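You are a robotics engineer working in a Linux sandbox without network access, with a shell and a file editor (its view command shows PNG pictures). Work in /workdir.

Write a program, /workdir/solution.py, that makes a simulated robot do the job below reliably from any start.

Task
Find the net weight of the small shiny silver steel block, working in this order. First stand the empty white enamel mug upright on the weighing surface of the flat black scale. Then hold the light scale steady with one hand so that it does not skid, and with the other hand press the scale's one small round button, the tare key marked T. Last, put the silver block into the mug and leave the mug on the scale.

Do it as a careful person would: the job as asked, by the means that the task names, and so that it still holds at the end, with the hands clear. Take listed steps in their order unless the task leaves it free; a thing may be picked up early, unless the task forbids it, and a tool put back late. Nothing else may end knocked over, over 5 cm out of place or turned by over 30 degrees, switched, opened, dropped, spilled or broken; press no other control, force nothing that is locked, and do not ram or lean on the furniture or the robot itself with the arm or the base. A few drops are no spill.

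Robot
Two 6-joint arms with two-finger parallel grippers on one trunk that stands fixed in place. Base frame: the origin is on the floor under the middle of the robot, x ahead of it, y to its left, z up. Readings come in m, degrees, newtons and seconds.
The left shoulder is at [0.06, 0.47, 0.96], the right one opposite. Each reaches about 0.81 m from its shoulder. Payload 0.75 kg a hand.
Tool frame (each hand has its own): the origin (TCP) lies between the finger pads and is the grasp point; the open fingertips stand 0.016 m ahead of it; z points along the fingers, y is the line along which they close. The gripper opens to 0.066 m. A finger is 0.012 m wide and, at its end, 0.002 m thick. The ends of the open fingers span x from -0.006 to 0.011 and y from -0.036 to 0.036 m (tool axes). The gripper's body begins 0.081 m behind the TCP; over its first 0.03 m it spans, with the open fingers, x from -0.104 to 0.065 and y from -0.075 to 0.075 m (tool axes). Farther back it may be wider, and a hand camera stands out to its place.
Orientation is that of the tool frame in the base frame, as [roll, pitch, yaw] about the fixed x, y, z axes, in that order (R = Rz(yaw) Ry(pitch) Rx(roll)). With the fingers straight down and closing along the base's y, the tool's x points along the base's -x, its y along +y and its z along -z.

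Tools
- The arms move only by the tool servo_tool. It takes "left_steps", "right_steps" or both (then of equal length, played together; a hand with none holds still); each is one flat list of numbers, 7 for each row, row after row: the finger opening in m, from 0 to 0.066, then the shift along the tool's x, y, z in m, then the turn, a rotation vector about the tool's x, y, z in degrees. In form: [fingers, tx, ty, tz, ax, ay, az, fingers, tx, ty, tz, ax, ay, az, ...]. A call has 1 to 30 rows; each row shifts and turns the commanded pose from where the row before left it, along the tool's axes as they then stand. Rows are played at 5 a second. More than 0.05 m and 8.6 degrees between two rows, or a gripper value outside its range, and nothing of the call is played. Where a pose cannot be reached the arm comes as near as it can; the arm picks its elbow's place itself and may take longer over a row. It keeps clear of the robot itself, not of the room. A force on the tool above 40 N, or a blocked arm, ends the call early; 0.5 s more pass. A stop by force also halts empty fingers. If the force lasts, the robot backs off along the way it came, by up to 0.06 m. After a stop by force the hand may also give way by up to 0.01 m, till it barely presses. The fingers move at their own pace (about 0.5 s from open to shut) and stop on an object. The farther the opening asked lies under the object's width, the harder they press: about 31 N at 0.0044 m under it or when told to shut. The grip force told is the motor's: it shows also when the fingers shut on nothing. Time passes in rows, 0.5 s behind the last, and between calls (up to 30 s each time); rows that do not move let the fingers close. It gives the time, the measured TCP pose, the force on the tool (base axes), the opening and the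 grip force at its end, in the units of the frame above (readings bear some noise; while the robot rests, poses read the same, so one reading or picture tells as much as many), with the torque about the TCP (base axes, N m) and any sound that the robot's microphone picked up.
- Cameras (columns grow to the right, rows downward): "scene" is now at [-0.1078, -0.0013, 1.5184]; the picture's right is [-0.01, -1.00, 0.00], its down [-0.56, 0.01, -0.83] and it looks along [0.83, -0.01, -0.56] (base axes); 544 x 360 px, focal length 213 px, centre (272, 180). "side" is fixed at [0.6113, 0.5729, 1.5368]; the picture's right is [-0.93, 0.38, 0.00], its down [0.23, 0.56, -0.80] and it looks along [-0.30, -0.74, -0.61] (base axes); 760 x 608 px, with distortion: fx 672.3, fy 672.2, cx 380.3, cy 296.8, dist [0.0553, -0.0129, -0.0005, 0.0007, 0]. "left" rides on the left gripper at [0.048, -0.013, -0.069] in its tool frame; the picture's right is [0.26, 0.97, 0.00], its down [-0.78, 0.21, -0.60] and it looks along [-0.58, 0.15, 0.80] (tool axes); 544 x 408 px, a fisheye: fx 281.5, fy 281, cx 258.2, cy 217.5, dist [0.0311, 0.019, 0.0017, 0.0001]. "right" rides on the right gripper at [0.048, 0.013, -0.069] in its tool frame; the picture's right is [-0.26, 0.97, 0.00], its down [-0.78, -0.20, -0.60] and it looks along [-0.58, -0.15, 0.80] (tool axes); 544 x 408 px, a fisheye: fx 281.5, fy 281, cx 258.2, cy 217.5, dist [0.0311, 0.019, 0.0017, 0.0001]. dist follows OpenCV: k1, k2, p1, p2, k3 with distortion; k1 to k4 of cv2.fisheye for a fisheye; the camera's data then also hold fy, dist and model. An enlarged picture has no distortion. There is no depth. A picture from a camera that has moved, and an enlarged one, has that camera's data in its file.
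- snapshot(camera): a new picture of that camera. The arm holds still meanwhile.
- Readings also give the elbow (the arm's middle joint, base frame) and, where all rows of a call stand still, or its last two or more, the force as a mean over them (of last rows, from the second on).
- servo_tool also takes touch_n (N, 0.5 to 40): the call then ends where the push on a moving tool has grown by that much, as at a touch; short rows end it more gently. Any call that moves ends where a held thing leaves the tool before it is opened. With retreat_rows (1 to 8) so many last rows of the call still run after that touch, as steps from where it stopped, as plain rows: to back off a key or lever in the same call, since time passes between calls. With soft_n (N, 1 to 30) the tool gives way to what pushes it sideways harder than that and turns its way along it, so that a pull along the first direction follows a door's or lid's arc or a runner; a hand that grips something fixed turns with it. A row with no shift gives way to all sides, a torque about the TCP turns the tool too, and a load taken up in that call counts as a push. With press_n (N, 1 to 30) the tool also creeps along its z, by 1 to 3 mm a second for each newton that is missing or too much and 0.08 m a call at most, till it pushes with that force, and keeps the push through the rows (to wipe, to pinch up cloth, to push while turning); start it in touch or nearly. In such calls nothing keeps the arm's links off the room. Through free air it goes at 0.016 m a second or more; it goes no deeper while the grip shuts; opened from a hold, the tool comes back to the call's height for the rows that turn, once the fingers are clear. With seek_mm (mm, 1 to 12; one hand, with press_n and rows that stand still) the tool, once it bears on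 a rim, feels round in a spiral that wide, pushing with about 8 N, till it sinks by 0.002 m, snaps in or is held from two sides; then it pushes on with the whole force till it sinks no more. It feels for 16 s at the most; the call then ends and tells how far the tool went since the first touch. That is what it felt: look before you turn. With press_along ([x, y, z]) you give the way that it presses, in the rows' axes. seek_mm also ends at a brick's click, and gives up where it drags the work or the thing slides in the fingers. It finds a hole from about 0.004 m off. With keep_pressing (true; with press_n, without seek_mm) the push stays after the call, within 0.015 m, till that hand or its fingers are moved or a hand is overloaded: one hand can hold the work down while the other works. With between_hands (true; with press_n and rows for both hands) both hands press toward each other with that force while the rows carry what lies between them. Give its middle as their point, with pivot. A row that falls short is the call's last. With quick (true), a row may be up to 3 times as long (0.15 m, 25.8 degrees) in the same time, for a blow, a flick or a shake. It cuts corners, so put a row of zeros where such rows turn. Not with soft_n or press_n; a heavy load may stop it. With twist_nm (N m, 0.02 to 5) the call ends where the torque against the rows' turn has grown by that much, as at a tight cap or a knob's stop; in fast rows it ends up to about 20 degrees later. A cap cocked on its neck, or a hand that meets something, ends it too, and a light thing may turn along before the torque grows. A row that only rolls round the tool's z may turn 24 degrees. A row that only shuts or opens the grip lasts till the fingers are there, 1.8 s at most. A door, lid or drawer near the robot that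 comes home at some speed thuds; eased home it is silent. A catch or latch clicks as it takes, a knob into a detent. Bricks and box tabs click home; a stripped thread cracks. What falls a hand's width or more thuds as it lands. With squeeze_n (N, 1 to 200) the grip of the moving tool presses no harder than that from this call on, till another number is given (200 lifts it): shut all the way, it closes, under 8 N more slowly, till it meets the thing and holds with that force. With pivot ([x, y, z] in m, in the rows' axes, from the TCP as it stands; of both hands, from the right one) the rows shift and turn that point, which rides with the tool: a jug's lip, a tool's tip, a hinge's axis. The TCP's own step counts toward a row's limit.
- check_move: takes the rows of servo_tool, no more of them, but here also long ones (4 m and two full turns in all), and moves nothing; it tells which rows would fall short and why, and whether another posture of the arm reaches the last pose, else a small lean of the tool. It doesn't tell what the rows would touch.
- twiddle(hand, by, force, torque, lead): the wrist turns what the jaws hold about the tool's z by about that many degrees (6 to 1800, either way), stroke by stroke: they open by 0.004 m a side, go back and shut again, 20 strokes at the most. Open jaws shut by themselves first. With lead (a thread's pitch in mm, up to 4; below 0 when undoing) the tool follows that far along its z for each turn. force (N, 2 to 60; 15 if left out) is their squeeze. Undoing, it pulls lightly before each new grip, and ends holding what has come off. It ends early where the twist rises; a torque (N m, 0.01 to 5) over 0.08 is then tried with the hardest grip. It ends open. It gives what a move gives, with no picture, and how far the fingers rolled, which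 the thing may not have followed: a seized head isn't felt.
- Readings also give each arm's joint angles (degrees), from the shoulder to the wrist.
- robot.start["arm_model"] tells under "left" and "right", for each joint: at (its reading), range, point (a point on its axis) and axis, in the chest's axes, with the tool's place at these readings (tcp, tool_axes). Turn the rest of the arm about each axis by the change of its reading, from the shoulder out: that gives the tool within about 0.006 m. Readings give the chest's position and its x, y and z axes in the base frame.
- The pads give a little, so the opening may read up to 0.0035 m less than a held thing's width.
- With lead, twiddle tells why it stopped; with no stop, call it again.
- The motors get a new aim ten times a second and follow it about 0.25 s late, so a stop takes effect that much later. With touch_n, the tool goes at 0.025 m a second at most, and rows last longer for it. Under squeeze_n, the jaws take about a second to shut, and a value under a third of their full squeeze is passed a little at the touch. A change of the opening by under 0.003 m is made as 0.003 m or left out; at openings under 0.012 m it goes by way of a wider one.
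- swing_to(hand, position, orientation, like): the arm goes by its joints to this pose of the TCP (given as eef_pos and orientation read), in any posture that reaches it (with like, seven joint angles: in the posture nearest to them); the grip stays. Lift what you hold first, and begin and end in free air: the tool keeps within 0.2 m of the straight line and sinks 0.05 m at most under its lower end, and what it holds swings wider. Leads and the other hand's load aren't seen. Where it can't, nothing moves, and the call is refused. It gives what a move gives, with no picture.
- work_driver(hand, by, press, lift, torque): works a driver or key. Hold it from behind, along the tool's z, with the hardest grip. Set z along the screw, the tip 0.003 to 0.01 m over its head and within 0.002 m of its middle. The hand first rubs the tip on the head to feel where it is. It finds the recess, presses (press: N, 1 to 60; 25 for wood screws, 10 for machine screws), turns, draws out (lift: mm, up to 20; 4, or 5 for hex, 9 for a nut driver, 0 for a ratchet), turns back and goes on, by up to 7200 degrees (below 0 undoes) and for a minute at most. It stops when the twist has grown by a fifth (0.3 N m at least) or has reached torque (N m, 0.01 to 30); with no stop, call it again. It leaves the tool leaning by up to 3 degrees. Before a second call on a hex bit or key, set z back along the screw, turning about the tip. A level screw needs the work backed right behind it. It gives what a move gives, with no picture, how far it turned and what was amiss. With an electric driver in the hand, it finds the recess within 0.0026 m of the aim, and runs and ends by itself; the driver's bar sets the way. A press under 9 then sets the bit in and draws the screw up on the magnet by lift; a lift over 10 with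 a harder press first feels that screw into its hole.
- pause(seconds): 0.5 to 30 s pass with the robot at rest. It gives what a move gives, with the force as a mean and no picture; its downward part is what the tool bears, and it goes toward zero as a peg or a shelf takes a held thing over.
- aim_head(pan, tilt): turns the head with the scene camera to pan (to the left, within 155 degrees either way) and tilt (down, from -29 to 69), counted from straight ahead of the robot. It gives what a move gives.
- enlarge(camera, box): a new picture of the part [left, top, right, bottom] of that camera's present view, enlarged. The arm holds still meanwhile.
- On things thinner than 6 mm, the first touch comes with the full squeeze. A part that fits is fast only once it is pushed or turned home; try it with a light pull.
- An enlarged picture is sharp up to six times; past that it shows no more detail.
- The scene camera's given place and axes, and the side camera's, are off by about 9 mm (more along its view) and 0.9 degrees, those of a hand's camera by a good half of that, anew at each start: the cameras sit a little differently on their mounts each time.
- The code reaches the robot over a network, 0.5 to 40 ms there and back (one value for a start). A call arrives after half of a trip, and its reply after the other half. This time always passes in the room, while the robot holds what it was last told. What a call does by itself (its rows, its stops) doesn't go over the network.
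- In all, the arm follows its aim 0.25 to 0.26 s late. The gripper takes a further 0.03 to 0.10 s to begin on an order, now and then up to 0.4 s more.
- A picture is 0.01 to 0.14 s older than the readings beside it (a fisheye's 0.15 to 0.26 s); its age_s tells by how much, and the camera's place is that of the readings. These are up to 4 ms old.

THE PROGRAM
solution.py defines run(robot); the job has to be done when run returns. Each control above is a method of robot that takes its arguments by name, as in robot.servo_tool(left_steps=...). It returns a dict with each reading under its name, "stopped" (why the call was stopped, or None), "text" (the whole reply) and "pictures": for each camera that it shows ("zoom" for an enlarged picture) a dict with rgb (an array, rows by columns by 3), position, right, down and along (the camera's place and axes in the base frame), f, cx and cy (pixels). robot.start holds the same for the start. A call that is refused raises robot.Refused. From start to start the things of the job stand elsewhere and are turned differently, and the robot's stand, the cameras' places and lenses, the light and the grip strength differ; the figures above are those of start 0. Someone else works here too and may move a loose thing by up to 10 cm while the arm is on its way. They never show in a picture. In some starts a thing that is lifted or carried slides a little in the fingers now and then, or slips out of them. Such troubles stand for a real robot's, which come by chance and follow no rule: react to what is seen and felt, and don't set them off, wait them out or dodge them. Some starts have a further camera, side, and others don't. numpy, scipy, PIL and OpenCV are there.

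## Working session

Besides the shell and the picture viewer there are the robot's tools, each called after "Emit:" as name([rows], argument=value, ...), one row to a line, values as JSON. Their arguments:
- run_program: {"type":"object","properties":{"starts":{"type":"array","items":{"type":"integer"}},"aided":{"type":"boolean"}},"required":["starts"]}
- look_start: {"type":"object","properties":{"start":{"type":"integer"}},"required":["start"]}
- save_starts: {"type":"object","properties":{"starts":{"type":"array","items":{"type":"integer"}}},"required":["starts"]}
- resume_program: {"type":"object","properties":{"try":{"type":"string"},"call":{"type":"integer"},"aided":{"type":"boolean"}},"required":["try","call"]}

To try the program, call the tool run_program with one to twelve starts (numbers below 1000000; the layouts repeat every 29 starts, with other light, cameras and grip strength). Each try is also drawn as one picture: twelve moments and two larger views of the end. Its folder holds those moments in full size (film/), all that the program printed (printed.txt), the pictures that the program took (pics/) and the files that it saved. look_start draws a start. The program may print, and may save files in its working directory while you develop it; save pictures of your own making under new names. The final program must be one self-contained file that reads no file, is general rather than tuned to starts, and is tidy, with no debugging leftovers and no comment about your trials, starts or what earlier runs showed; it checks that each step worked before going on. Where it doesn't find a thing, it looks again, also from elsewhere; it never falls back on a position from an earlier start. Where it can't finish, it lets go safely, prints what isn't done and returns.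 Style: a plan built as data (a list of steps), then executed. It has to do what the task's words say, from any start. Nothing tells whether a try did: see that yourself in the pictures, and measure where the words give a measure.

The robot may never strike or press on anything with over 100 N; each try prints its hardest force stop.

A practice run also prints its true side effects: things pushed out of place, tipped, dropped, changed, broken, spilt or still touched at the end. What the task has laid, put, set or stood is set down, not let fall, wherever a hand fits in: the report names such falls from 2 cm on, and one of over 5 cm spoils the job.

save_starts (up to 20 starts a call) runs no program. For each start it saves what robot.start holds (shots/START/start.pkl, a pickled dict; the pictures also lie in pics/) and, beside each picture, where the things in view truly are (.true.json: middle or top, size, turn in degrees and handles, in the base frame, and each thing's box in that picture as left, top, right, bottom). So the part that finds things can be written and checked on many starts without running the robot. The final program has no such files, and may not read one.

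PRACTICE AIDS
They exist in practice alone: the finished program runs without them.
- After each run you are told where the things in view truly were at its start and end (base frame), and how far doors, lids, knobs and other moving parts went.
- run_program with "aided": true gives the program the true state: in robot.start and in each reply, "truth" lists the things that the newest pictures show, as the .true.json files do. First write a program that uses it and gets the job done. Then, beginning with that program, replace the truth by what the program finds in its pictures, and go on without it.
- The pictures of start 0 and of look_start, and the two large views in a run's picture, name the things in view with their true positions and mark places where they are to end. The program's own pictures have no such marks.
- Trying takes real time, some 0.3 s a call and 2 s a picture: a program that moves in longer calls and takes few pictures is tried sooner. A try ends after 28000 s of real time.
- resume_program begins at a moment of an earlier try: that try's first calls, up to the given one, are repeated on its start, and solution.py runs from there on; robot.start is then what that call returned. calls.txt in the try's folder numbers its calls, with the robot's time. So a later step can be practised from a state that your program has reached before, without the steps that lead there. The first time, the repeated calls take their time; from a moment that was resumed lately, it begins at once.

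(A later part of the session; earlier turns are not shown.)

```bash
cd /workdir; cat > truth.py <<'E'
import json,glob,pickle,numpy as np
def truth(s):
    T={}
    for f in sorted(glob.glob(f'/workdir/shots/{s}/pics/*.true.json')):
        for t in json.load(open(f))['things']:
            T.setdefault(t['name'],t)
    return T
def start(s): return pickle.load(open(f'/workdir/shots/{s}/start.pkl','rb'))
E
python3 -c "
from truth import *
for s in range(40):
    T=truth(s); S=start(s)
    print('==',s,list(S['pictures']),'head',S['head pan, tilt'],'L',S['left_eef_pos'],'R',S['right_eef_pos'], 'cam',S['pictures']['scene']['position'],S['pictures']['scene']['f'])
    for n,t in T.items():
        print('   ',n,t.get('centre',t.get('top')),t.get('size'),t.get('yaw'),t.get('foot_top_z'), t.get('handles') if 'mug' in n else '')
"
```

```text
== 0 ['scene', 'right', 'left', 'side'] head [-0.8, 33.9] L [0.3098, 0.1721, 1.1661] R [0.2713, -0.1029, 1.1664] cam [-1.0780e-01 -1.3000e-03  1.5184e+00] 212.8
    enamel mug [0.449, -0.153, 0.94] [0.118, 0.086, 0.08] -136.0 [0.9, 0.98] [[0.408, -0.193, 0.951]]
    parts scale pan [0.532, 0.12, 0.918] [0.146, 0.14] -103.0 None 
    parts scale [0.515, 0.124, 0.909] [0.17, 0.22, 0.018] -103.0 [0.9, 0.918] 
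    parts scale tare button [0.419, 0.09, 0.919] None None None 
    steel spacer block [0.351, 0.02, 0.907] [0.04, 0.03, 0.015] -100.0 [0.9, 0.915] 
    finishing rag [0.583, 0.314, 0.902] None None None 
    powder coated bracket [0.39, 0.5, 0.917] [0.08, 0.04, 0.035] 100.0 [0.9, 0.935] 
    dial gauge plunger [0.6, -0.34, 1.054] None None None 
== 1 ['scene', 'right', 'left', 'side'] head [20.1, 56.7] L [0.2773, 0.2215, 1.1671] R [0.3002, -0.4704, 1.1585] cam [-0.1343  0.0267  1.4829] 233.4
    enamel mug [0.344, -0.073, 0.94] [0.118, 0.086, 0.08] -110.0 [0.9, 0.98] [[0.325, -0.127, 0.951]]
    parts scale pan [0.528, 0.196, 0.918] [0.146, 0.14] -25.0 None 
    parts scale [0.52, 0.18, 0.909] [0.17, 0.22, 0.018] -25.0 [0.9, 0.918] 
    parts scale tare button [0.534, 0.079, 0.919] None None None 
    steel spacer block [0.356, 0.212, 0.907] [0.04, 0.03, 0.015] -150.0 [0.9, 0.915] 
    wire splice with sleeve [0.4, -0.55, 0.907] [0.14, 0.014, 0.014] 100.0 [0.9, 0.914] 
    tinned lug on a board [0.4, -0.37, 0.911] [0.08, 0.06, 0.021] -90.0 [0.9, 0.921] 
    dial gauge plunger [0.55, -0.29, 1.054] None None None 
    solder spool [0.5, -0.403, 0.914] [0.109, 0.044, 0.028] -90.0 [0.9, 0.928] 
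    dial gauge stand [0.563, -0.29, 0.995] [0.1, 0.125, 0.19] -90.0 [0.9, 1.09] 
    tapper spindle [0.46, -0.81, 1.06] None None None 
    finishing rag [0.533, 0.364, 0.902] None None None 
    powder coated bracket [0.34, 0.55, 0.917] [0.08, 0.04, 0.035] 100.0 [0.9, 0.935] 
    tapper crank [0.46, -0.869, 1.151] None None None 
== 2 ['scene', 'right', 'left', 'side'] head [-14.3, 45.0] L [0.2741, 0.0959, 1.1662] R [0.264, -0.1203, 1.1662] cam [-0.1194 -0.0224  1.5   ] 282.7
    enamel mug [0.33, -0.127, 0.94] [0.118, 0.086, 0.08] 172.0 [0.9, 0.98] [[0.274, -0.119, 0.951]]
    parts scale pan [0.535, 0.074, 0.918] [0.146, 0.14] 7.0 None 
    parts scale [0.537, 0.056, 0.909] [0.17, 0.22, 0.018] 7.0 [0.9, 0.918] 
    hydraulic shop press [-2.18, -0.57, 0.765] [0.72, 0.56, 1.53] 90.0 [0.0, 1.53] 
    parts scale tare button [0.603, -0.022, 0.919] None None None 
    steel spacer block [0.306, -0.042, 0.907] [0.04, 0.03, 0.015] 83.0 [0.9, 0.915] 
    finishing rag [0.533, 0.264, 0.902] None None None 
    dial gauge plunger [0.55, -0.39, 1.054] None None None 
    powder coated bracket [0.34, 0.45, 0.917] [0.08, 0.04, 0.035] 100.0 [0.9, 0.935] 
== 3 ['scene', 'right', 'left', 'side'] head [-13.2, 47.6] L [0.2549, 0.1381, 1.167] R [0.2713, -0.1032, 1.1661] cam [-0.1215 -0.0201  1.496 ] 227.4
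    enamel mug [0.408, -0.115, 0.94] [0.118, 0.086, 0.08] 177.0 [0.9, 0.98] [[0.351, -0.111, 0.951]]
    parts scale pan [0.493, 0.07, 0.918] [0.146, 0.14] 134.0 None 
    parts scale [0.506, 0.082, 0.909] [0.17, 0.22, 0.018] 134.0 [0.9, 0.918] 
    parts scale tare button [0.529, 0.182, 0.919] None None None 
    steel spacer block [0.332, -0.003, 0.907] [0.04, 0.03, 0.015] 16.0 [0.9, 0.915] 
    finishing rag [0.533, 0.264, 0.902] None None None 
    powder coated bracket [0.34, 0.45, 0.917] [0.08, 0.04, 0.035] 100.0 [0.9, 0.935] 
    dial gauge plunger [0.55, -0.39, 1.054] None None None 
== 4 ['scene', 'right', 'left', 'side'] head [-2.9, 52.2] L [0.2806, 0.2168, 1.1941] R [0.3003, -0.4701, 1.1582] cam [-0.1243 -0.0042  1.4892] 216.3
    enamel mug [0.407, -0.09, 0.94] [0.118, 0.086, 0.08] 138.0 [0.9, 0.98] [[0.365, -0.052, 0.951]]
    parts scale pan [0.472, 0.112, 0.918] [0.146, 0.14] -173.0 None 
    parts scale [0.47, 0.13, 0.909] [0.17, 0.22, 0.018] -173.0 [0.9, 0.918] 
    hydraulic shop press [-2.18, -0.52, 0.765] [0.72, 0.56, 1.53] 90.0 [0.0, 1.53] 
    parts scale tare button [0.405, 0.209, 0.919] None None None 
    steel spacer block [0.339, 0.158, 0.907] [0.04, 0.03, 0.015] 97.0 [0.9, 0.915] 
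    tinned lug on a board [0.4, -0.42, 0.911] [0.08, 0.06, 0.021] -90.0 [0.9, 0.921] 
    wire splice with sleeve [0.4, -0.6, 0.907] [0.14, 0.014, 0.014] 100.0 [0.9, 0.914] 
    dial gauge plunger [0.55, -0.34, 1.054] None None None 
    solder spool [0.5, -0.453, 0.914] [0.109, 0.044, 0.028] -90.0 [0.9, 0.928] 
    dial gauge stand [0.563, -0.34, 0.995] [0.1, 0.125, 0.19] -90.0 [0.9, 1.09] 
    finishing rag [0.533, 0.314, 0.902] None None None 
    powder coated bracket [0.34, 0.5, 0.917] [0.08, 0.04, 0.035] 100.0 [0.9, 0.935] 
    tapper spindle [0.46, -0.86, 1.06] None None None 
== 5 ['scene', 'right', 'left', 'side'] head [3.4, 46.6] L [0.2616, 0.3265, 1.2021] R [0.3005, -0.4704, 1.158] cam [-0.1184  0.0053  1.4975] 210.2
    enamel mug [0.436, 0.097, 0.94] [0.118, 0.086, 0.08] 95.0 [0.9, 0.98] [[0.43, 0.154, 0.951]]
    parts scale pan [0.549, 0.311, 0.918] [0.146, 0.14] -3.0 None 
    parts scale [0.548, 0.293, 0.909] [0.17, 0.22, 0.018] -3.0 [0.9, 0.918] 
    parts scale tare button [0.598, 0.204, 0.919] None None None 
    steel spacer block [0.311, 0.262, 0.907] [0.04, 0.03, 0.015] 94.0 [0.9, 0.915] 
    wire splice with sleeve [0.4, -0.45, 0.907] [0.14, 0.014, 0.014] 100.0 [0.9, 0.914] 
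    tapper spindle [0.46, -0.71, 1.06] None None None 
    tinned lug on a board [0.4, -0.27, 0.911] [0.08, 0.06, 0.021] -90.0 [0.9, 0.921] 
    tapper crank [0.46, -0.769, 1.151] None None None 
    solder spool [0.5, -0.303, 0.914] [0.109, 0.044, 0.028] -90.0 [0.9, 0.928] 
    dial gauge plunger [0.55, -0.19, 1.054] None None None 
    finishing rag [0.533, 0.464, 0.902] None None None 
    marker drawer [0.476, -0.548, 0.765] None None None 
    powder coated bracket [0.34, 0.65, 0.917] [0.08, 0.04, 0.035] 100.0 [0.9, 0.935] 
    dial gauge stand [0.563, -0.19, 0.995] [0.1, 0.125, 0.19] -90.0 [0.9, 1.09] 
== 6 ['scene', 'right', 'left', 'side'] head [27.8, 41.7] L [0.2827, 0.309, 1.1677] R [0.3003, -0.47, 1.1584] cam [-0.1244  0.0435  1.5053] 223.1
    enamel mug [0.42, 0.021, 0.94] [0.118, 0.086, 0.08] 148.0 [0.9, 0.98] [[0.372, 0.051, 0.951]]
    parts scale pan [0.534, 0.258, 0.918] [0.146, 0.14] -2.0 None 
    parts scale [0.533, 0.24, 0.909] [0.17, 0.22, 0.018] -2.0 [0.9, 0.918] 
    hydraulic shop press [-2.18, -0.37, 0.765] [0.72, 0.56, 1.53] 90.0 [0.0, 1.53] 
    parts scale tare button [0.586, 0.152, 0.919] None None None 
    steel spacer block [0.303, 0.291, 0.907] [0.04, 0.03, 0.015] 59.0 [0.9, 0.915] 
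    wire splice with sleeve [0.4, -0.45, 0.907] [0.14, 0.014, 0.014] 100.0 [0.9, 0.914] 
    tapper spindle [0.46, -0.71, 1.06] None None None 
    tinned lug on a board [0.4, -0.27, 0.911] [0.08, 0.06, 0.021] -90.0 [0.9, 0.921] 
    solder spool [0.5, -0.303, 0.914] [0.109, 0.044, 0.028] -90.0 [0.9, 0.928] 
    dial gauge plunger [0.55, -0.19, 1.054] None None None 
    finishing rag [0.533, 0.464, 0.902] None None None 
    powder coated bracket [0.34, 0.65, 0.917] [0.08, 0.04, 0.035] 100.0 [0.9, 0.935] 
    marker drawer [0.476, -0.548, 0.765] None None None 
    dial gauge stand [0.563, -0.19, 0.995] [0.1, 0.125, 0.19] -90.0 [0.9, 1.09] 
== 7 ['scene', 'right', 'left', 'side'] head [5.8, 39.1] L [0.2558, 0.137, 1.166] R [0.3001, -0.4698, 1.1582] cam [-0.1119  0.0096  1.5095] 232.0
    enamel mug [0.434, -0.121, 0.94] [0.118, 0.086, 0.08] 57.0 [0.9, 0.98] [[0.465, -0.074, 0.951]]
    parts scale pan [0.428, 0.19, 0.918] [0.146, 0.14] 76.0 None 
    parts scale [0.445, 0.186, 0.909] [0.17, 0.22, 0.018] 76.0 [0.9, 0.918] 
    parts scale tare button [0.542, 0.219, 0.919] None None None 
    steel spacer block [0.368, 0.021, 0.907] [0.04, 0.03, 0.015] -51.0 [0.9, 0.915] 
    wire splice with sleeve [0.4, -0.55, 0.907] [0.14, 0.014, 0.014] 100.0 [0.9, 0.914] 
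    tinned lug on a board [0.4, -0.37, 0.911] [0.08, 0.06, 0.021] -90.0 [0.9, 0.921] 
    dial gauge plunger [0.55, -0.29, 1.054] None None None 
    solder spool [0.5, -0.403, 0.914] [0.109, 0.044, 0.028] -90.0 [0.9, 0.928] 
    tapper spindle [0.46, -0.81, 1.06] None None None 
    dial gauge stand [0.563, -0.29, 0.995] [0.1, 0.125, 0.19] -90.0 [0.9, 1.09] 
    tapper crank [0.46, -0.869, 1.151] None None None 
    finishing rag [0.533, 0.364, 0.902] None None None 
== 8 ['scene', 'right', 'left', 'side'] head [9.9, 53.0] L [0.3027, 0.185, 1.1663] R [0.2688, -0.1099, 1.1661] cam [-0.1264  0.014   1.4879] 267.5
    enamel mug [0.405, -0.138, 0.94] [0.118, 0.086, 0.08] -168.0 [0.9, 0.98] [[0.35, -0.15, 0.951]]
    parts scale pan [0.495, 0.119, 0.918] [0.146, 0.14] 116.0 None 
    parts scale [0.511, 0.127, 0.909] [0.17, 0.22, 0.018] 116.0 [0.9, 0.918] 
    parts scale tare button [0.564, 0.214, 0.919] None None None 
    steel spacer block [0.297, 0.106, 0.907] [0.04, 0.03, 0.015] 81.0 [0.9, 0.915] 
    finishing rag [0.533, 0.314, 0.902] None None None 
    dial gauge plunger [0.55, -0.34, 1.054] None None None 
    powder coated bracket [0.34, 0.5, 0.917] [0.08, 0.04, 0.035] 100.0 [0.9, 0.935] 
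    tinned lug on a board [0.4, -0.42, 0.911] [0.08, 0.06, 0.021] -90.0 [0.9, 0.921] 
    dial gauge stand [0.563, -0.34, 0.995] [0.1, 0.125, 0.19] -90.0 [0.9, 1.09] 
    paint shaker switch [0.654, 0.06, 0.929] None None None 
    tape drawer [0.476, 0.252, 0.765] None None None 
    soldering iron lead [0.624, -0.194, 0.906] None None None 
== 9 ['scene', 'right', 'left', 'side'] head [18.1, 47.2] L [0.2599, 0.1292, 1.1668] R [0.2716, -0.1014, 1.1661] cam [-0.1232  0.0274  1.4966] 226.8
    enamel mug [0.505, -0.088, 0.94] [0.118, 0.086, 0.08] 74.0 [0.9, 0.98] [[0.521, -0.034, 0.951]]
    parts scale pan [0.575, 0.107, 0.918] [0.146, 0.14] 97.0 None 
    parts scale [0.593, 0.109, 0.909] [0.17, 0.22, 0.018] 97.0 [0.9, 0.918] 
    parts scale tare button [0.672, 0.174, 0.919] None None None 
    steel spacer block [0.425, 0.223, 0.907] [0.04, 0.03, 0.015] -9.0 [0.9, 0.915] 
    tinned lug on a board [0.5, -0.37, 0.911] [0.08, 0.06, 0.021] -90.0 [0.9, 0.921] 
    dial gauge plunger [0.65, -0.29, 1.054] None None None 
== 10 ['scene', 'right', 'left', 'side'] head [1.7, 41.8] L [0.2891, 0.3035, 1.1679] R [0.3003, -0.4704, 1.1585] cam [-0.1138  0.0027  1.5051] 219.1
    enamel mug [0.429, -0.018, 0.94] [0.118, 0.086, 0.08] -54.0 [0.9, 0.98] [[0.462, -0.064, 0.951]]
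    parts scale pan [0.524, 0.265, 0.918] [0.146, 0.14] -105.0 None 
    parts scale [0.507, 0.27, 0.909] [0.17, 0.22, 0.018] -105.0 [0.9, 0.918] 
    hydraulic shop press [-2.18, -0.37, 0.765] [0.72, 0.56, 1.53] 90.0 [0.0, 1.53] 
    parts scale tare button [0.41, 0.239, 0.919] None None None 
    steel spacer block [0.327, 0.115, 0.907] [0.04, 0.03, 0.015] 71.0 [0.9, 0.915] 
    wire splice with sleeve [0.4, -0.45, 0.907] [0.14, 0.014, 0.014] 100.0 [0.9, 0.914] 
    tapper spindle [0.46, -0.71, 1.06] None None None 
    tinned lug on a board [0.4, -0.27, 0.911] [0.08, 0.06, 0.021] -90.0 [0.9, 0.921] 
    solder spool [0.5, -0.303, 0.914] [0.109, 0.044, 0.028] -90.0 [0.9, 0.928] 
    dial gauge plunger [0.55, -0.19, 1.054] None None None 
    finishing rag [0.533, 0.464, 0.902] None None None 
    powder coated bracket [0.34, 0.65, 0.917] [0.08, 0.04, 0.035] 100.0 [0.9, 0.935] 
    marker drawer [0.476, -0.548, 0.765] None None None 
    dial gauge stand [0.563, -0.19, 0.995] [0.1, 0.125, 0.19] -90.0 [0.9, 1.09] 
    paint shaker switch [0.654, 0.21, 0.929] None None None 
== 11 ['scene', 'right', 'left', 'side'] head [9.0, 56.3] L [0.2766, 0.0894, 1.1663] R [0.2712, -0.1026, 1.1666] cam [-0.1301  0.0122  1.4834] 214.1
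    enamel mug [0.441, -0.176, 0.94] [0.118, 0.086, 0.08] 83.0 [0.9, 0.98] [[0.448, -0.12, 0.951]]
    parts scale pan [0.527, 0.071, 0.918] [0.146, 0.14] -113.0 None 
    parts scale [0.51, 0.078, 0.909] [0.17, 0.22, 0.018] -113.0 [0.9, 0.918] 
    hydraulic shop press [-2.18, -0.571, 0.765] [0.72, 0.56, 1.53] 90.0 [0.0, 1.53] 
    parts scale tare button [0.409, 0.061, 0.919] None None None 
    steel spacer block [0.314, 0.027, 0.907] [0.04, 0.03, 0.015] 153.0 [0.9, 0.915] 
    finishing rag [0.533, 0.264, 0.902] None None None 
    dial gauge plunger [0.55, -0.39, 1.054] None None None 
    powder coated bracket [0.34, 0.45, 0.917] [0.08, 0.04, 0.035] 100.0 [0.9, 0.935] 
== 12 ['scene', 'right', 'left', 'side'] head [10.9, 49.8] L [0.3065, 0.1785, 1.1667] R [0.3007, -0.4704, 1.1583] cam [-0.1232  0.0162  1.4926] 266.8
    enamel mug [0.331, -0.121, 0.94] [0.118, 0.086, 0.08] 159.0 [0.9, 0.98] [[0.278, -0.1, 0.951]]
    parts scale pan [0.501, 0.093, 0.918] [0.146, 0.14] 90.0 None 
    parts scale [0.519, 0.093, 0.909] [0.17, 0.22, 0.018] 90.0 [0.9, 0.918] 
    hydraulic shop press [-2.18, -0.57, 0.765] [0.72, 0.56, 1.53] 90.0 [0.0, 1.53] 
    parts scale tare button [0.605, 0.148, 0.919] None None None 
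    steel spacer block [0.363, 0.148, 0.907] [0.04, 0.03, 0.015] -140.0 [0.9, 0.915] 
    tinned lug on a board [0.4, -0.47, 0.911] [0.08, 0.06, 0.021] -90.0 [0.9, 0.921] 
    dial gauge plunger [0.55, -0.39, 1.054] None None None 
    solder spool [0.5, -0.503, 0.914] [0.109, 0.044, 0.028] -90.0 [0.9, 0.928] 
    wire splice with sleeve [0.4, -0.65, 0.907] [0.14, 0.014, 0.014] 100.0 [0.9, 0.914] 
    dial gauge stand [0.563, -0.39, 0.995] [0.1, 0.125, 0.19] -90.0 [0.9, 1.09] 
    finishing rag [0.533, 0.264, 0.902] None None None 
    powder coated bracket [0.34, 0.45, 0.917] [0.08, 0.04, 0.035] 100.0 [0.9, 0.935] 
    tape drawer [0.476, 0.202, 0.765] None None None 
== 13 ['scene', 'right', 'left', 'side'] head [-2.4, 52.0] L [0.2697, 0.1081, 1.167] R [0.3004, -0.4704, 1.1579] cam [-0.1241 -0.0034  1.4895] 232.7
    enamel mug [0.43, -0.133, 0.94] [0.118, 0.086, 0.08] -178.0 [0.9, 0.98] [[0.373, -0.135, 0.951]]
    parts scale pan [0.359, 0.103, 0.918] [0.146, 0.14] 90.0 None 
    parts scale [0.377, 0.103, 0.909] [0.17, 0.22, 0.018] 90.0 [0.9, 0.918] 
    hydraulic shop press [-2.18, -0.57, 0.765] [0.72, 0.56, 1.53] 90.0 [0.0, 1.53] 
    parts scale tare button [0.463, 0.158, 0.919] None None None 
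    steel spacer block [0.314, -0.052, 0.907] [0.04, 0.03, 0.015] 19.0 [0.9, 0.915] 
    tinned lug on a board [0.4, -0.47, 0.911] [0.08, 0.06, 0.021] -90.0 [0.9, 0.921] 
    dial gauge plunger [0.55, -0.39, 1.054] None None None 
    solder spool [0.5, -0.503, 0.914] [0.109, 0.044, 0.028] -90.0 [0.9, 0.928] 
    wire splice with sleeve [0.4, -0.65, 0.907] [0.14, 0.014, 0.014] 100.0 [0.9, 0.914] 
    dial gauge stand [0.563, -0.39, 0.995] [0.1, 0.125, 0.19] -90.0 [0.9, 1.09] 
    finishing rag [0.533, 0.264, 0.902] None None None 
    powder coated bracket [0.34, 0.45, 0.917] [0.08, 0.04, 0.035] 100.0 [0.9, 0.935] 
== 14 ['scene', 'right', 'left', 'side'] head [-5.4, 35.9] L [0.3067, 0.1781, 1.1667] R [0.2663, -0.1152, 1.1662] cam [-0.1096 -0.0093  1.5149] 243.3
    enamel mug [0.404, -0.164, 0.94] [0.118, 0.086, 0.08] -127.0 [0.9, 0.98] [[0.37, -0.209, 0.951]]
    parts scale pan [0.531, 0.086, 0.918] [0.146, 0.14] 91.0 None 
< truncated lines 186-320 >
...None None None 
    steel spacer block [0.315, 0.171, 0.907] [0.04, 0.03, 0.015] -144.0 [0.9, 0.915] 
    dial gauge plunger [0.55, -0.34, 1.054] None None None 
    finishing rag [0.533, 0.314, 0.902] None None None 
    tinned lug on a board [0.4, -0.42, 0.911] [0.08, 0.06, 0.021] -90.0 [0.9, 0.921] 
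    soldering iron lead [0.624, -0.194, 0.906] None None None 
    dial gauge stand [0.563, -0.34, 0.995] [0.1, 0.125, 0.19] -90.0 [0.9, 1.09] 
    powder coated bracket [0.34, 0.5, 0.917] [0.08, 0.04, 0.035] 100.0 [0.9, 0.935] 
== 27 ['scene', 'right', 'left', 'side'] head [1.4, 38.8] L [0.2722, 0.1024, 1.1662] R [0.2712, -0.1036, 1.1666] cam [-0.1113  0.0024  1.51  ] 223.5
    enamel mug [0.391, -0.147, 0.94] [0.118, 0.086, 0.08] 148.0 [0.9, 0.98] [[0.343, -0.117, 0.951]]
    parts scale pan [0.472, 0.091, 0.918] [0.146, 0.14] 67.0 None 
    parts scale [0.489, 0.084, 0.909] [0.17, 0.22, 0.018] 67.0 [0.9, 0.918] 
    parts scale tare button [0.59, 0.101, 0.919] None None None 
    steel spacer block [0.324, 0.03, 0.907] [0.04, 0.03, 0.015] 83.0 [0.9, 0.915] 
    dial gauge plunger [0.55, -0.39, 1.054] None None None 
    finishing rag [0.533, 0.264, 0.902] None None None 
    powder coated bracket [0.34, 0.45, 0.917] [0.08, 0.04, 0.035] 100.0 [0.9, 0.935] 
== 28 ['scene', 'right', 'left', 'side'] head [8.3, 45.3] L [0.2683, 0.2317, 1.1671] R [0.3006, -0.4698, 1.158] cam [-0.1178  0.013   1.4995] 206.6
    enamel mug [0.359, -0.006, 0.94] [0.118, 0.086, 0.08] -103.0 [0.9, 0.98] [[0.345, -0.061, 0.951]]
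    parts scale pan [0.538, 0.29, 0.918] [0.146, 0.14] 2.0 None 
    parts scale [0.539, 0.272, 0.909] [0.17, 0.22, 0.018] 2.0 [0.9, 0.918] 
    hydraulic shop press [-2.18, -0.37, 0.765] [0.72, 0.56, 1.53] 90.0 [0.0, 1.53] 
    parts scale tare button [0.598, 0.188, 0.919] None None None 
    steel spacer block [0.333, 0.326, 0.907] [0.04, 0.03, 0.015] 22.0 [0.9, 0.915] 
    wire splice with sleeve [0.4, -0.45, 0.907] [0.14, 0.014, 0.014] 100.0 [0.9, 0.914] 
    tapper spindle [0.46, -0.71, 1.06] None None None 
    tinned lug on a board [0.4, -0.27, 0.911] [0.08, 0.06, 0.021] -90.0 [0.9, 0.921] 
    tapper crank [0.46, -0.769, 1.151] None None None 
    solder spool [0.5, -0.303, 0.914] [0.109, 0.044, 0.028] -90.0 [0.9, 0.928] 
    dial gauge plunger [0.55, -0.19, 1.054] None None None 
    marker drawer [0.476, -0.548, 0.765] None None None 
    dial gauge stand [0.563, -0.19, 0.995] [0.1, 0.125, 0.19] -90.0 [0.9, 1.09] 
    finishing rag [0.533, 0.464, 0.902] None None None 
== 29 ['scene', 'right', 'left', 'side'] head [4.4, 35.8] L [0.2607, 0.1276, 1.1658] R [0.2649, -0.1187, 1.1666] cam [-0.1093  0.0075  1.5151] 258.3
    enamel mug [0.449, -0.153, 0.94] [0.118, 0.086, 0.08] -136.0 [0.9, 0.98] [[0.408, -0.193, 0.951]]
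    parts scale pan [0.532, 0.12, 0.918] [0.146, 0.14] -103.0 None 
    parts scale [0.515, 0.124, 0.909] [0.17, 0.22, 0.018] -103.0 [0.9, 0.918] 
    hydraulic shop press [-2.13, -0.521, 0.765] [0.72, 0.56, 1.53] 90.0 [0.0, 1.53] 
    parts scale tare button [0.419, 0.09, 0.919] None None None 
    steel spacer block [0.351, 0.02, 0.907] [0.04, 0.03, 0.015] -100.0 [0.9, 0.915] 
    dial gauge plunger [0.6, -0.34, 1.054] None None None 
    tinned lug on a board [0.45, -0.42, 0.911] [0.08, 0.06, 0.021] -90.0 [0.9, 0.921] 
== 30 ['scene', 'right', 'left', 'side'] head [-0.4, 46.6] L [0.3063, 0.1791, 1.1667] R [0.3006, -0.4704, 1.1582] cam [-1.1820e-01 -7.0000e-04  1.4975e+00] 272.6
    enamel mug [0.344, -0.073, 0.94] [0.118, 0.086, 0.08] -110.0 [0.9, 0.98] [[0.325, -0.127, 0.951]]
    parts scale pan [0.528, 0.196, 0.918] [0.146, 0.14] -25.0 None 
    parts scale [0.52, 0.18, 0.909] [0.17, 0.22, 0.018] -25.0 [0.9, 0.918] 
    parts scale tare button [0.534, 0.079, 0.919] None None None 
    steel spacer block [0.356, 0.212, 0.907] [0.04, 0.03, 0.015] -150.0 [0.9, 0.915] 
    wire splice with sleeve [0.4, -0.55, 0.907] [0.14, 0.014, 0.014] 100.0 [0.9, 0.914] 
    tinned lug on a board [0.4, -0.37, 0.911] [0.08, 0.06, 0.021] -90.0 [0.9, 0.921] 
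    dial gauge plunger [0.55, -0.29, 1.054] None None None 
    solder spool [0.5, -0.403, 0.914] [0.109, 0.044, 0.028] -90.0 [0.9, 0.928] 
    dial gauge stand [0.563, -0.29, 0.995] [0.1, 0.125, 0.19] -90.0 [0.9, 1.09] 
    tapper spindle [0.46, -0.81, 1.06] None None None 
    finishing rag [0.533, 0.364, 0.902] None None None 
    paint shaker switch [0.654, 0.11, 0.929] None None None 
    powder coated bracket [0.34, 0.55, 0.917] [0.08, 0.04, 0.035] 100.0 [0.9, 0.935] 
== 31 ['scene', 'right', 'left', 'side'] head [-15.8, 52.1] L [0.2737, 0.0974, 1.1663] R [0.299, -0.1906, 1.1668] cam [-0.1273 -0.0225  1.4892] 221.6
    enamel mug [0.33, -0.127, 0.94] [0.118, 0.086, 0.08] 172.0 [0.9, 0.98] [[0.274, -0.119, 0.951]]
    parts scale pan [0.535, 0.074, 0.918] [0.146, 0.14] 7.0 None 
    parts scale [0.537, 0.056, 0.909] [0.17, 0.22, 0.018] 7.0 [0.9, 0.918] 
    hydraulic shop press [-2.18, -0.57, 0.765] [0.72, 0.56, 1.53] 90.0 [0.0, 1.53] 
    parts scale tare button [0.603, -0.022, 0.919] None None None 
    steel spacer block [0.306, -0.042, 0.907] [0.04, 0.03, 0.015] 83.0 [0.9, 0.915] 
    dial gauge plunger [0.55, -0.39, 1.054] None None None 
    tinned lug on a board [0.4, -0.47, 0.911] [0.08, 0.06, 0.021] -90.0 [0.9, 0.921] 
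    dial gauge stand [0.563, -0.39, 0.995] [0.1, 0.125, 0.19] -90.0 [0.9, 1.09] 
    finishing rag [0.533, 0.264, 0.902] None None None 
    soldering iron lead [0.624, -0.244, 0.906] None None None 
    solder spool [0.5, -0.503, 0.914] [0.109, 0.044, 0.028] -90.0 [0.9, 0.928] 
    powder coated bracket [0.34, 0.45, 0.917] [0.08, 0.04, 0.035] 100.0 [0.9, 0.935] 
== 32 ['scene', 'right', 'left', 'side'] head [14.8, 48.6] L [0.273, 0.0979, 1.1663] R [0.3006, -0.4704, 1.1585] cam [-0.1232  0.0222  1.4944] 267.3
    enamel mug [0.408, -0.115, 0.94] [0.118, 0.086, 0.08] 177.0 [0.9, 0.98] [[0.351, -0.112, 0.951]]
    parts scale pan [0.493, 0.069, 0.918] [0.146, 0.14] 134.0 None 
    parts scale [0.506, 0.082, 0.909] [0.17, 0.22, 0.018] 134.0 [0.9, 0.918] 
    parts scale tare button [0.529, 0.181, 0.919] None None None 
    steel spacer block [0.332, -0.003, 0.907] [0.04, 0.03, 0.015] 16.0 [0.9, 0.915] 
    tinned lug on a board [0.4, -0.47, 0.911] [0.08, 0.06, 0.021] -90.0 [0.9, 0.921] 
    dial gauge plunger [0.55, -0.39, 1.054] None None None 
    solder spool [0.5, -0.503, 0.914] [0.109, 0.044, 0.028] -90.0 [0.9, 0.928] 
    wire splice with sleeve [0.4, -0.65, 0.907] [0.14, 0.014, 0.014] 100.0 [0.9, 0.914] 
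    dial gauge stand [0.563, -0.39, 0.995] [0.1, 0.125, 0.19] -90.0 [0.9, 1.09] 
    finishing rag [0.533, 0.264, 0.902] None None None 
    powder coated bracket [0.34, 0.45, 0.917] [0.08, 0.04, 0.035] 100.0 [0.9, 0.935] 
== 33 ['scene', 'right', 'left', 'side'] head [13.1, 47.5] L [0.2987, 0.1909, 1.167] R [0.3005, -0.4702, 1.1584] cam [-0.1213  0.02    1.4962] 216.5
    enamel mug [0.407, -0.09, 0.94] [0.118, 0.086, 0.08] 138.0 [0.9, 0.98] [[0.365, -0.052, 0.951]]
    parts scale pan [0.472, 0.112, 0.918] [0.146, 0.14] -173.0 None 
    parts scale [0.47, 0.13, 0.909] [0.17, 0.22, 0.018] -173.0 [0.9, 0.918] 
    parts scale tare button [0.405, 0.209, 0.919] None None None 
    steel spacer block [0.339, 0.158, 0.907] [0.04, 0.03, 0.015] 97.0 [0.9, 0.915] 
    tinned lug on a board [0.4, -0.42, 0.911] [0.08, 0.06, 0.021] -90.0 [0.9, 0.921] 
    wire splice with sleeve [0.4, -0.6, 0.907] [0.14, 0.014, 0.014] 100.0 [0.9, 0.914] 
    dial gauge plunger [0.55, -0.34, 1.054] None None None 
    solder spool [0.5, -0.453, 0.914] [0.109, 0.044, 0.028] -90.0 [0.9, 0.928] 
    dial gauge stand [0.563, -0.34, 0.995] [0.1, 0.125, 0.19] -90.0 [0.9, 1.09] 
    finishing rag [0.533, 0.314, 0.902] None None None 
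    powder coated bracket [0.34, 0.5, 0.917] [0.08, 0.04, 0.035] 100.0 [0.9, 0.935] 
    tapper spindle [0.46, -0.86, 1.06] None None None 
    tape drawer [0.476, 0.252, 0.765] None None None 
== 34 ['scene', 'right', 'left', 'side'] head [27.8, 42.1] L [0.2652, 0.2347, 1.1937] R [0.3004, -0.4702, 1.1578] cam [-0.1247  0.0434  1.5046] 269.9
    enamel mug [0.436, 0.097, 0.94] [0.118, 0.086, 0.08] 95.0 [0.9, 0.98] [[0.43, 0.154, 0.951]]
    parts scale pan [0.549, 0.311, 0.918] [0.146, 0.14] -3.0 None 
    parts scale [0.548, 0.293, 0.909] [0.17, 0.22, 0.018] -3.0 [0.9, 0.918] 
    hydraulic shop press [-2.18, -0.37, 0.765] [0.72, 0.56, 1.53] 90.0 [0.0, 1.53] 
    parts scale tare button [0.598, 0.204, 0.919] None None None 
    steel spacer block [0.311, 0.262, 0.907] [0.04, 0.03, 0.015] 94.0 [0.9, 0.915] 
    wire splice with sleeve [0.4, -0.45, 0.907] [0.14, 0.014, 0.014] 100.0 [0.9, 0.914] 
    tapper spindle [0.46, -0.71, 1.06] None None None 
    tinned lug on a board [0.4, -0.27, 0.911] [0.08, 0.06, 0.021] -90.0 [0.9, 0.921] 
    tapper crank [0.46, -0.769, 1.151] None None None 
    solder spool [0.5, -0.303, 0.914] [0.109, 0.044, 0.028] -90.0 [0.9, 0.928] 
    dial gauge plunger [0.55, -0.19, 1.054] None None None 
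    marker drawer [0.476, -0.548, 0.765] None None None 
    dial gauge stand [0.563, -0.19, 0.995] [0.1, 0.125, 0.19] -90.0 [0.9, 1.09] 
== 35 ['scene', 'right', 'left', 'side'] head [6.4, 53.8] L [0.3024, 0.2898, 1.1675] R [0.3002, -0.47, 1.1584] cam [-0.1266  0.0091  1.4869] 209.7
    enamel mug [0.42, 0.021, 0.94] [0.118, 0.086, 0.08] 148.0 [0.9, 0.98] [[0.372, 0.051, 0.951]]
    parts scale pan [0.534, 0.258, 0.918] [0.146, 0.14] -2.0 None 
    parts scale [0.533, 0.24, 0.909] [0.17, 0.22, 0.018] -2.0 [0.9, 0.918] 
    hydraulic shop press [-2.18, -0.37, 0.765] [0.72, 0.56, 1.53] 90.0 [0.0, 1.53] 
    parts scale tare button [0.586, 0.152, 0.919] None None None 
    steel spacer block [0.303, 0.291, 0.907] [0.04, 0.03, 0.015] 59.0 [0.9, 0.915] 
    wire splice with sleeve [0.4, -0.45, 0.907] [0.14, 0.014, 0.014] 100.0 [0.9, 0.914] 
    tapper spindle [0.46, -0.71, 1.06] None None None 
    tinned lug on a board [0.4, -0.27, 0.911] [0.08, 0.06, 0.021] -90.0 [0.9, 0.921] 
    tapper crank [0.46, -0.769, 1.151] None None None 
    solder spool [0.5, -0.303, 0.914] [0.109, 0.044, 0.028] -90.0 [0.9, 0.928] 
    dial gauge plunger [0.55, -0.19, 1.054] None None None 
    finishing rag [0.533, 0.464, 0.902] None None None 
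    paint shaker switch [0.654, 0.21, 0.929] None None None 
    marker drawer [0.476, -0.548, 0.765] None None None 
    powder coated bracket [0.34, 0.65, 0.917] [0.08, 0.04, 0.035] 100.0 [0.9, 0.935] 
== 36 ['scene', 'right', 'left', 'side'] head [13.9, 42.7] L [0.3074, 0.1769, 1.1661] R [0.2764, -0.087, 1.1661] cam [-0.1173  0.0222  1.5036] 266.2
    enamel mug [0.434, -0.121, 0.94] [0.118, 0.086, 0.08] 57.0 [0.9, 0.98] [[0.465, -0.074, 0.951]]
    parts scale pan [0.428, 0.19, 0.918] [0.146, 0.14] 76.0 None 
    parts scale [0.445, 0.186, 0.909] [0.17, 0.22, 0.018] 76.0 [0.9, 0.918] 
    hydraulic shop press [-2.18, -0.47, 0.765] [0.72, 0.56, 1.53] 90.0 [0.0, 1.53] 
    parts scale tare button [0.542, 0.219, 0.919] None None None 
    steel spacer block [0.368, 0.021, 0.907] [0.04, 0.03, 0.015] -51.0 [0.9, 0.915] 
    dial gauge plunger [0.55, -0.29, 1.054] None None None 
    finishing rag [0.533, 0.364, 0.902] None None None 
    tinned lug on a board [0.4, -0.37, 0.911] [0.08, 0.06, 0.021] -90.0 [0.9, 0.921] 
    dial gauge stand [0.563, -0.29, 0.995] [0.1, 0.125, 0.19] -90.0 [0.9, 1.09] 
    paint shaker switch [0.654, 0.11, 0.929] None None None 
    soldering iron lead [0.624, -0.144, 0.906] None None None 
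    solder spool [0.5, -0.403, 0.914] [0.109, 0.044, 0.028] -90.0 [0.9, 0.928] 
    powder coated bracket [0.34, 0.55, 0.917] [0.08, 0.04, 0.035] 100.0 [0.9, 0.935] 
== 37 ['scene', 'right', 'left', 'side'] head [13.6, 40.3] L [0.3102, 0.1726, 1.1666] R [0.2729, -0.1, 1.1658] cam [-0.1152  0.0222  1.5075] 251.2
    enamel mug [0.405, -0.138, 0.94] [0.118, 0.086, 0.08] -168.0 [0.9, 0.98] [[0.35, -0.15, 0.951]]
    parts scale pan [0.495, 0.119, 0.918] [0.146, 0.14] 116.0 None 
    parts scale [0.511, 0.127, 0.909] [0.17, 0.22, 0.018] 116.0 [0.9, 0.918] 
    parts scale tare button [0.564, 0.215, 0.919] None None None 
    steel spacer block [0.297, 0.106, 0.907] [0.04, 0.03, 0.015] 81.0 [0.9, 0.915] 
    finishing rag [0.533, 0.314, 0.902] None None None 
    dial gauge plunger [0.55, -0.34, 1.054] None None None 
    powder coated bracket [0.34, 0.5, 0.917] [0.08, 0.04, 0.035] 100.0 [0.9, 0.935] 
    tinned lug on a board [0.4, -0.42, 0.911] [0.08, 0.06, 0.021] -90.0 [0.9, 0.921] 
    paint shaker switch [0.654, 0.06, 0.929] None None None 
    tape drawer [0.476, 0.253, 0.765] None None None 
    dial gauge stand [0.563, -0.34, 0.995] [0.1, 0.125, 0.19] -90.0 [0.9, 1.09] 
    soldering iron lead [0.624, -0.194, 0.906] None None None 
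== 38 ['scene', 'right', 'left', 'side'] head [0.2, 53.1] L [0.2967, 0.1941, 1.1673] R [0.3005, -0.4698, 1.1581] cam [-1.2530e-01  3.0000e-04  1.4878e+00] 222.1
    enamel mug [0.505, -0.089, 0.94] [0.118, 0.086, 0.08] 74.0 [0.9, 0.98] [[0.521, -0.034, 0.951]]
    parts scale pan [0.575, 0.107, 0.918] [0.146, 0.14] 97.0 None 
    parts scale [0.593, 0.109, 0.909] [0.17, 0.22, 0.018] 97.0 [0.9, 0.918] 
    hydraulic shop press [-2.08, -0.47, 0.765] [0.72, 0.56, 1.53] 90.0 [0.0, 1.53] 
    parts scale tare button [0.672, 0.174, 0.919] None None None 
    steel spacer block [0.425, 0.223, 0.907] [0.04, 0.03, 0.015] -9.0 [0.9, 0.915] 
    wire splice with sleeve [0.5, -0.55, 0.907] [0.14, 0.014, 0.014] 100.0 [0.9, 0.914] 
    tinned lug on a board [0.5, -0.37, 0.911] [0.08, 0.06, 0.021] -90.0 [0.9, 0.921] 
    solder spool [0.6, -0.403, 0.914] [0.109, 0.044, 0.028] -90.0 [0.9, 0.928] 
    dial gauge plunger [0.65, -0.29, 1.054] None None None 
    tapper spindle [0.56, -0.81, 1.06] None None None 
== 39 ['scene', 'right', 'left', 'side'] head [12.2, 54.3] L [0.2943, 0.2982, 1.1943] R [0.3004, -0.4703, 1.1585] cam [-0.1285  0.017   1.4861] 271.1
    enamel mug [0.429, -0.018, 0.94] [0.118, 0.086, 0.08] -54.0 [0.9, 0.98] [[0.462, -0.064, 0.951]]
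    parts scale pan [0.524, 0.265, 0.918] [0.146, 0.14] -105.0 None 
    parts scale [0.507, 0.27, 0.909] [0.17, 0.22, 0.018] -105.0 [0.9, 0.918] 
    parts scale tare button [0.41, 0.239, 0.919] None None None 
    steel spacer block [0.327, 0.115, 0.907] [0.04, 0.03, 0.015] 71.0 [0.9, 0.915] 
    wire splice with sleeve [0.4, -0.45, 0.907] [0.14, 0.014, 0.014] 100.0 [0.9, 0.914] 
    tapper spindle [0.46, -0.71, 1.06] None None None 
    tinned lug on a board [0.4, -0.27, 0.911] [0.08, 0.06, 0.021] -90.0 [0.9, 0.921] 
    tapper crank [0.46, -0.769, 1.151] None None None 
    solder spool [0.5, -0.303, 0.914] [0.109, 0.044, 0.028] -90.0 [0.9, 0.928] 
    dial gauge plunger [0.55, -0.19, 1.054] None None None 
    finishing rag [0.533, 0.464, 0.902] None None None 
    marker drawer [0.476, -0.548, 0.765] None None None 
    dial gauge stand [0.563, -0.19, 0.995] [0.1, 0.125, 0.19] -90.0 [0.9, 1.09] 
    powder coated bracket [0.34, 0.65, 0.917] [0.08, 0.04, 0.035] 100.0 [0.9, 0.935] 
```

```bash
cd /workdir; python3 -c "
from truth import *
for s in range(29):
    T=truth(s); S=start(s)
    m=T['enamel mug']; sc=T['parts scale']; b=T['steel spacer block']; k=T['parts scale tare button']
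    a=np.radians(m['yaw']); mc=np.array(m['centre'][:2])-0.016*np.array([np.cos(a),np.sin(a)])
    print(s,'side' in S['pictures'],'mug',mc.round(3),m['yaw'],'scale',sc['centre'][:2],sc['yaw'],'key',k['centre'][:2],'blk',b['centre'][:2],b['yaw'], 'rag',T.get('finishing rag',{}).get('centre'), m['size'],b['size'],sc['size'])
"
python3 -c "
from PIL import Image, ImageDraw
for cam,n in (('scene',12),('side',9)):
  for k in range(0,29,n):
    ims=[Image.open(f'/workdir/shots/{s}/pics/000_{cam}.png') for s in range(k,min(k+n,40))]
    w,h=ims[0].size
    W=Image.new('RGB',(w*3,h*((n+2)//3)))
    for i,im in enumerate(ims):
        ImageDraw.Draw(im).text((5,5),str(k+i),fill=(255,255,0))
        W.paste(im,(w*(i%3),h*(i//3)))
    W.save(f'/tmp/m_{cam}_{k}.png')
"
```

```text
0 True mug [ 0.461 -0.142] -136.0 scale [0.515, 0.124] -103.0 key [0.419, 0.09] blk [0.351, 0.02] -100.0 rag [0.583, 0.314, 0.902] [0.118, 0.086, 0.08] [0.04, 0.03, 0.015] [0.17, 0.22, 0.018]
1 True mug [ 0.349 -0.058] -110.0 scale [0.52, 0.18] -25.0 key [0.534, 0.079] blk [0.356, 0.212] -150.0 rag [0.533, 0.364, 0.902] [0.118, 0.086, 0.08] [0.04, 0.03, 0.015] [0.17, 0.22, 0.018]
2 True mug [ 0.346 -0.129] 172.0 scale [0.537, 0.056] 7.0 key [0.603, -0.022] blk [0.306, -0.042] 83.0 rag [0.533, 0.264, 0.902] [0.118, 0.086, 0.08] [0.04, 0.03, 0.015] [0.17, 0.22, 0.018]
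3 True mug [ 0.424 -0.116] 177.0 scale [0.506, 0.082] 134.0 key [0.529, 0.182] blk [0.332, -0.003] 16.0 rag [0.533, 0.264, 0.902] [0.118, 0.086, 0.08] [0.04, 0.03, 0.015] [0.17, 0.22, 0.018]
4 True mug [ 0.419 -0.101] 138.0 scale [0.47, 0.13] -173.0 key [0.405, 0.209] blk [0.339, 0.158] 97.0 rag [0.533, 0.314, 0.902] [0.118, 0.086, 0.08] [0.04, 0.03, 0.015] [0.17, 0.22, 0.018]
5 True mug [0.437 0.081] 95.0 scale [0.548, 0.293] -3.0 key [0.598, 0.204] blk [0.311, 0.262] 94.0 rag [0.533, 0.464, 0.902] [0.118, 0.086, 0.08] [0.04, 0.03, 0.015] [0.17, 0.22, 0.018]
6 True mug [0.434 0.013] 148.0 scale [0.533, 0.24] -2.0 key [0.586, 0.152] blk [0.303, 0.291] 59.0 rag [0.533, 0.464, 0.902] [0.118, 0.086, 0.08] [0.04, 0.03, 0.015] [0.17, 0.22, 0.018]
7 True mug [ 0.425 -0.134] 57.0 scale [0.445, 0.186] 76.0 key [0.542, 0.219] blk [0.368, 0.021] -51.0 rag [0.533, 0.364, 0.902] [0.118, 0.086, 0.08] [0.04, 0.03, 0.015] [0.17, 0.22, 0.018]
8 True mug [ 0.421 -0.135] -168.0 scale [0.511, 0.127] 116.0 key [0.564, 0.214] blk [0.297, 0.106] 81.0 rag [0.533, 0.314, 0.902] [0.118, 0.086, 0.08] [0.04, 0.03, 0.015] [0.17, 0.22, 0.018]
9 True mug [ 0.501 -0.103] 74.0 scale [0.593, 0.109] 97.0 key [0.672, 0.174] blk [0.425, 0.223] -9.0 rag None [0.118, 0.086, 0.08] [0.04, 0.03, 0.015] [0.17, 0.22, 0.018]
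10 True mug [ 0.42  -0.005] -54.0 scale [0.507, 0.27] -105.0 key [0.41, 0.239] blk [0.327, 0.115] 71.0 rag [0.533, 0.464, 0.902] [0.118, 0.086, 0.08] [0.04, 0.03, 0.015] [0.17, 0.22, 0.018]
11 True mug [ 0.439 -0.192] 83.0 scale [0.51, 0.078] -113.0 key [0.409, 0.061] blk [0.314, 0.027] 153.0 rag [0.533, 0.264, 0.902] [0.118, 0.086, 0.08] [0.04, 0.03, 0.015] [0.17, 0.22, 0.018]
12 True mug [ 0.346 -0.127] 159.0 scale [0.519, 0.093] 90.0 key [0.605, 0.148] blk [0.363, 0.148] -140.0 rag [0.533, 0.264, 0.902] [0.118, 0.086, 0.08] [0.04, 0.03, 0.015] [0.17, 0.22, 0.018]
13 True mug [ 0.446 -0.132] -178.0 scale [0.377, 0.103] 90.0 key [0.463, 0.158] blk [0.314, -0.052] 19.0 rag [0.533, 0.264, 0.902] [0.118, 0.086, 0.08] [0.04, 0.03, 0.015] [0.17, 0.22, 0.018]
14 True mug [ 0.414 -0.151] -127.0 scale [0.549, 0.086] 91.0 key [0.634, 0.142] blk [0.365, 0.119] -105.0 rag [0.583, 0.264, 0.902] [0.118, 0.086, 0.08] [0.04, 0.03, 0.015] [0.17, 0.22, 0.018]
15 True mug [ 0.503 -0.111] 64.0 scale [0.516, 0.184] -56.0 key [0.476, 0.09] blk [0.474, 0.013] 140.0 rag None [0.118, 0.086, 0.08] [0.04, 0.03, 0.015] [0.17, 0.22, 0.018]
16 True mug [ 0.412 -0.115] -88.0 scale [0.548, 0.104] -162.0 key [0.469, 0.169] blk [0.368, 0.073] -171.0 rag None [0.118, 0.086, 0.08] [0.04, 0.03, 0.015] [0.17, 0.22, 0.018]
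17 True mug [ 0.407 -0.168] -75.0 scale [0.533, 0.082] 99.0 key [0.609, 0.15] blk [0.388, -0.066] 157.0 rag [0.583, 0.264, 0.902] [0.118, 0.086, 0.08] [0.04, 0.03, 0.015] [0.17, 0.22, 0.018]
18 True mug [ 0.449 -0.168] -120.0 scale [0.547, 0.043] 155.0 key [0.534, 0.144] blk [0.373, 0.083] -39.0 rag None [0.118, 0.086, 0.08] [0.04, 0.03, 0.015] [0.17, 0.22, 0.018]
19 True mug [ 0.385 -0.03 ] 142.0 scale [0.525, 0.188] 176.0 key [0.476, 0.278] blk [0.382, 0.159] -145.0 rag [0.533, 0.364, 0.902] [0.118, 0.086, 0.08] [0.04, 0.03, 0.015] [0.17, 0.22, 0.018]
20 True mug [ 0.364 -0.016] -170.0 scale [0.506, 0.199] 11.0 key [0.577, 0.125] blk [0.344, 0.098] 107.0 rag [0.533, 0.364, 0.902] [0.118, 0.086, 0.08] [0.04, 0.03, 0.015] [0.17, 0.22, 0.018]
21 True mug [ 0.356 -0.145] 134.0 scale [0.515, 0.131] 73.0 key [0.613, 0.158] blk [0.32, 0.136] -60.0 rag [0.533, 0.314, 0.902] [0.118, 0.086, 0.08] [0.04, 0.03, 0.015] [0.17, 0.22, 0.018]
22 True mug [ 0.408 -0.139] -138.0 scale [0.412, 0.12] -88.0 key [0.328, 0.062] blk [0.335, -0.014] 53.0 rag [0.533, 0.264, 0.902] [0.118, 0.086, 0.08] [0.04, 0.03, 0.015] [0.17, 0.22, 0.018]
23 True mug [ 0.413 -0.233] -142.0 scale [0.513, 0.069] -96.0 key [0.422, 0.022] blk [0.303, -0.13] -23.0 rag [0.533, 0.214, 0.902] [0.118, 0.086, 0.08] [0.04, 0.03, 0.015] [0.17, 0.22, 0.018]
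24 True mug [ 0.513 -0.123] -115.0 scale [0.6, 0.105] -114.0 key [0.499, 0.089] blk [0.396, 0.096] 175.0 rag None [0.118, 0.086, 0.08] [0.04, 0.03, 0.015] [0.17, 0.22, 0.018]
25 True mug [ 0.447 -0.069] -11.0 scale [0.607, 0.145] 180.0 key [0.552, 0.231] blk [0.418, 0.086] 156.0 rag [0.583, 0.314, 0.902] [0.118, 0.086, 0.08] [0.04, 0.03, 0.015] [0.17, 0.22, 0.018]
26 True mug [ 0.368 -0.082] -14.0 scale [0.514, 0.103] 86.0 key [0.604, 0.152] blk [0.315, 0.171] -144.0 rag [0.533, 0.314, 0.902] [0.118, 0.086, 0.08] [0.04, 0.03, 0.015] [0.17, 0.22, 0.018]
27 True mug [ 0.405 -0.155] 148.0 scale [0.489, 0.084] 67.0 key [0.59, 0.101] blk [0.324, 0.03] 83.0 rag [0.533, 0.264, 0.902] [0.118, 0.086, 0.08] [0.04, 0.03, 0.015] [0.17, 0.22, 0.018]
28 True mug [0.363 0.01 ] -103.0 scale [0.539, 0.272] 2.0 key [0.598, 0.188] blk [0.333, 0.326] 22.0 rag [0.533, 0.464, 0.902] [0.118, 0.086, 0.08] [0.04, 0.03, 0.015] [0.17, 0.22, 0.018]
```

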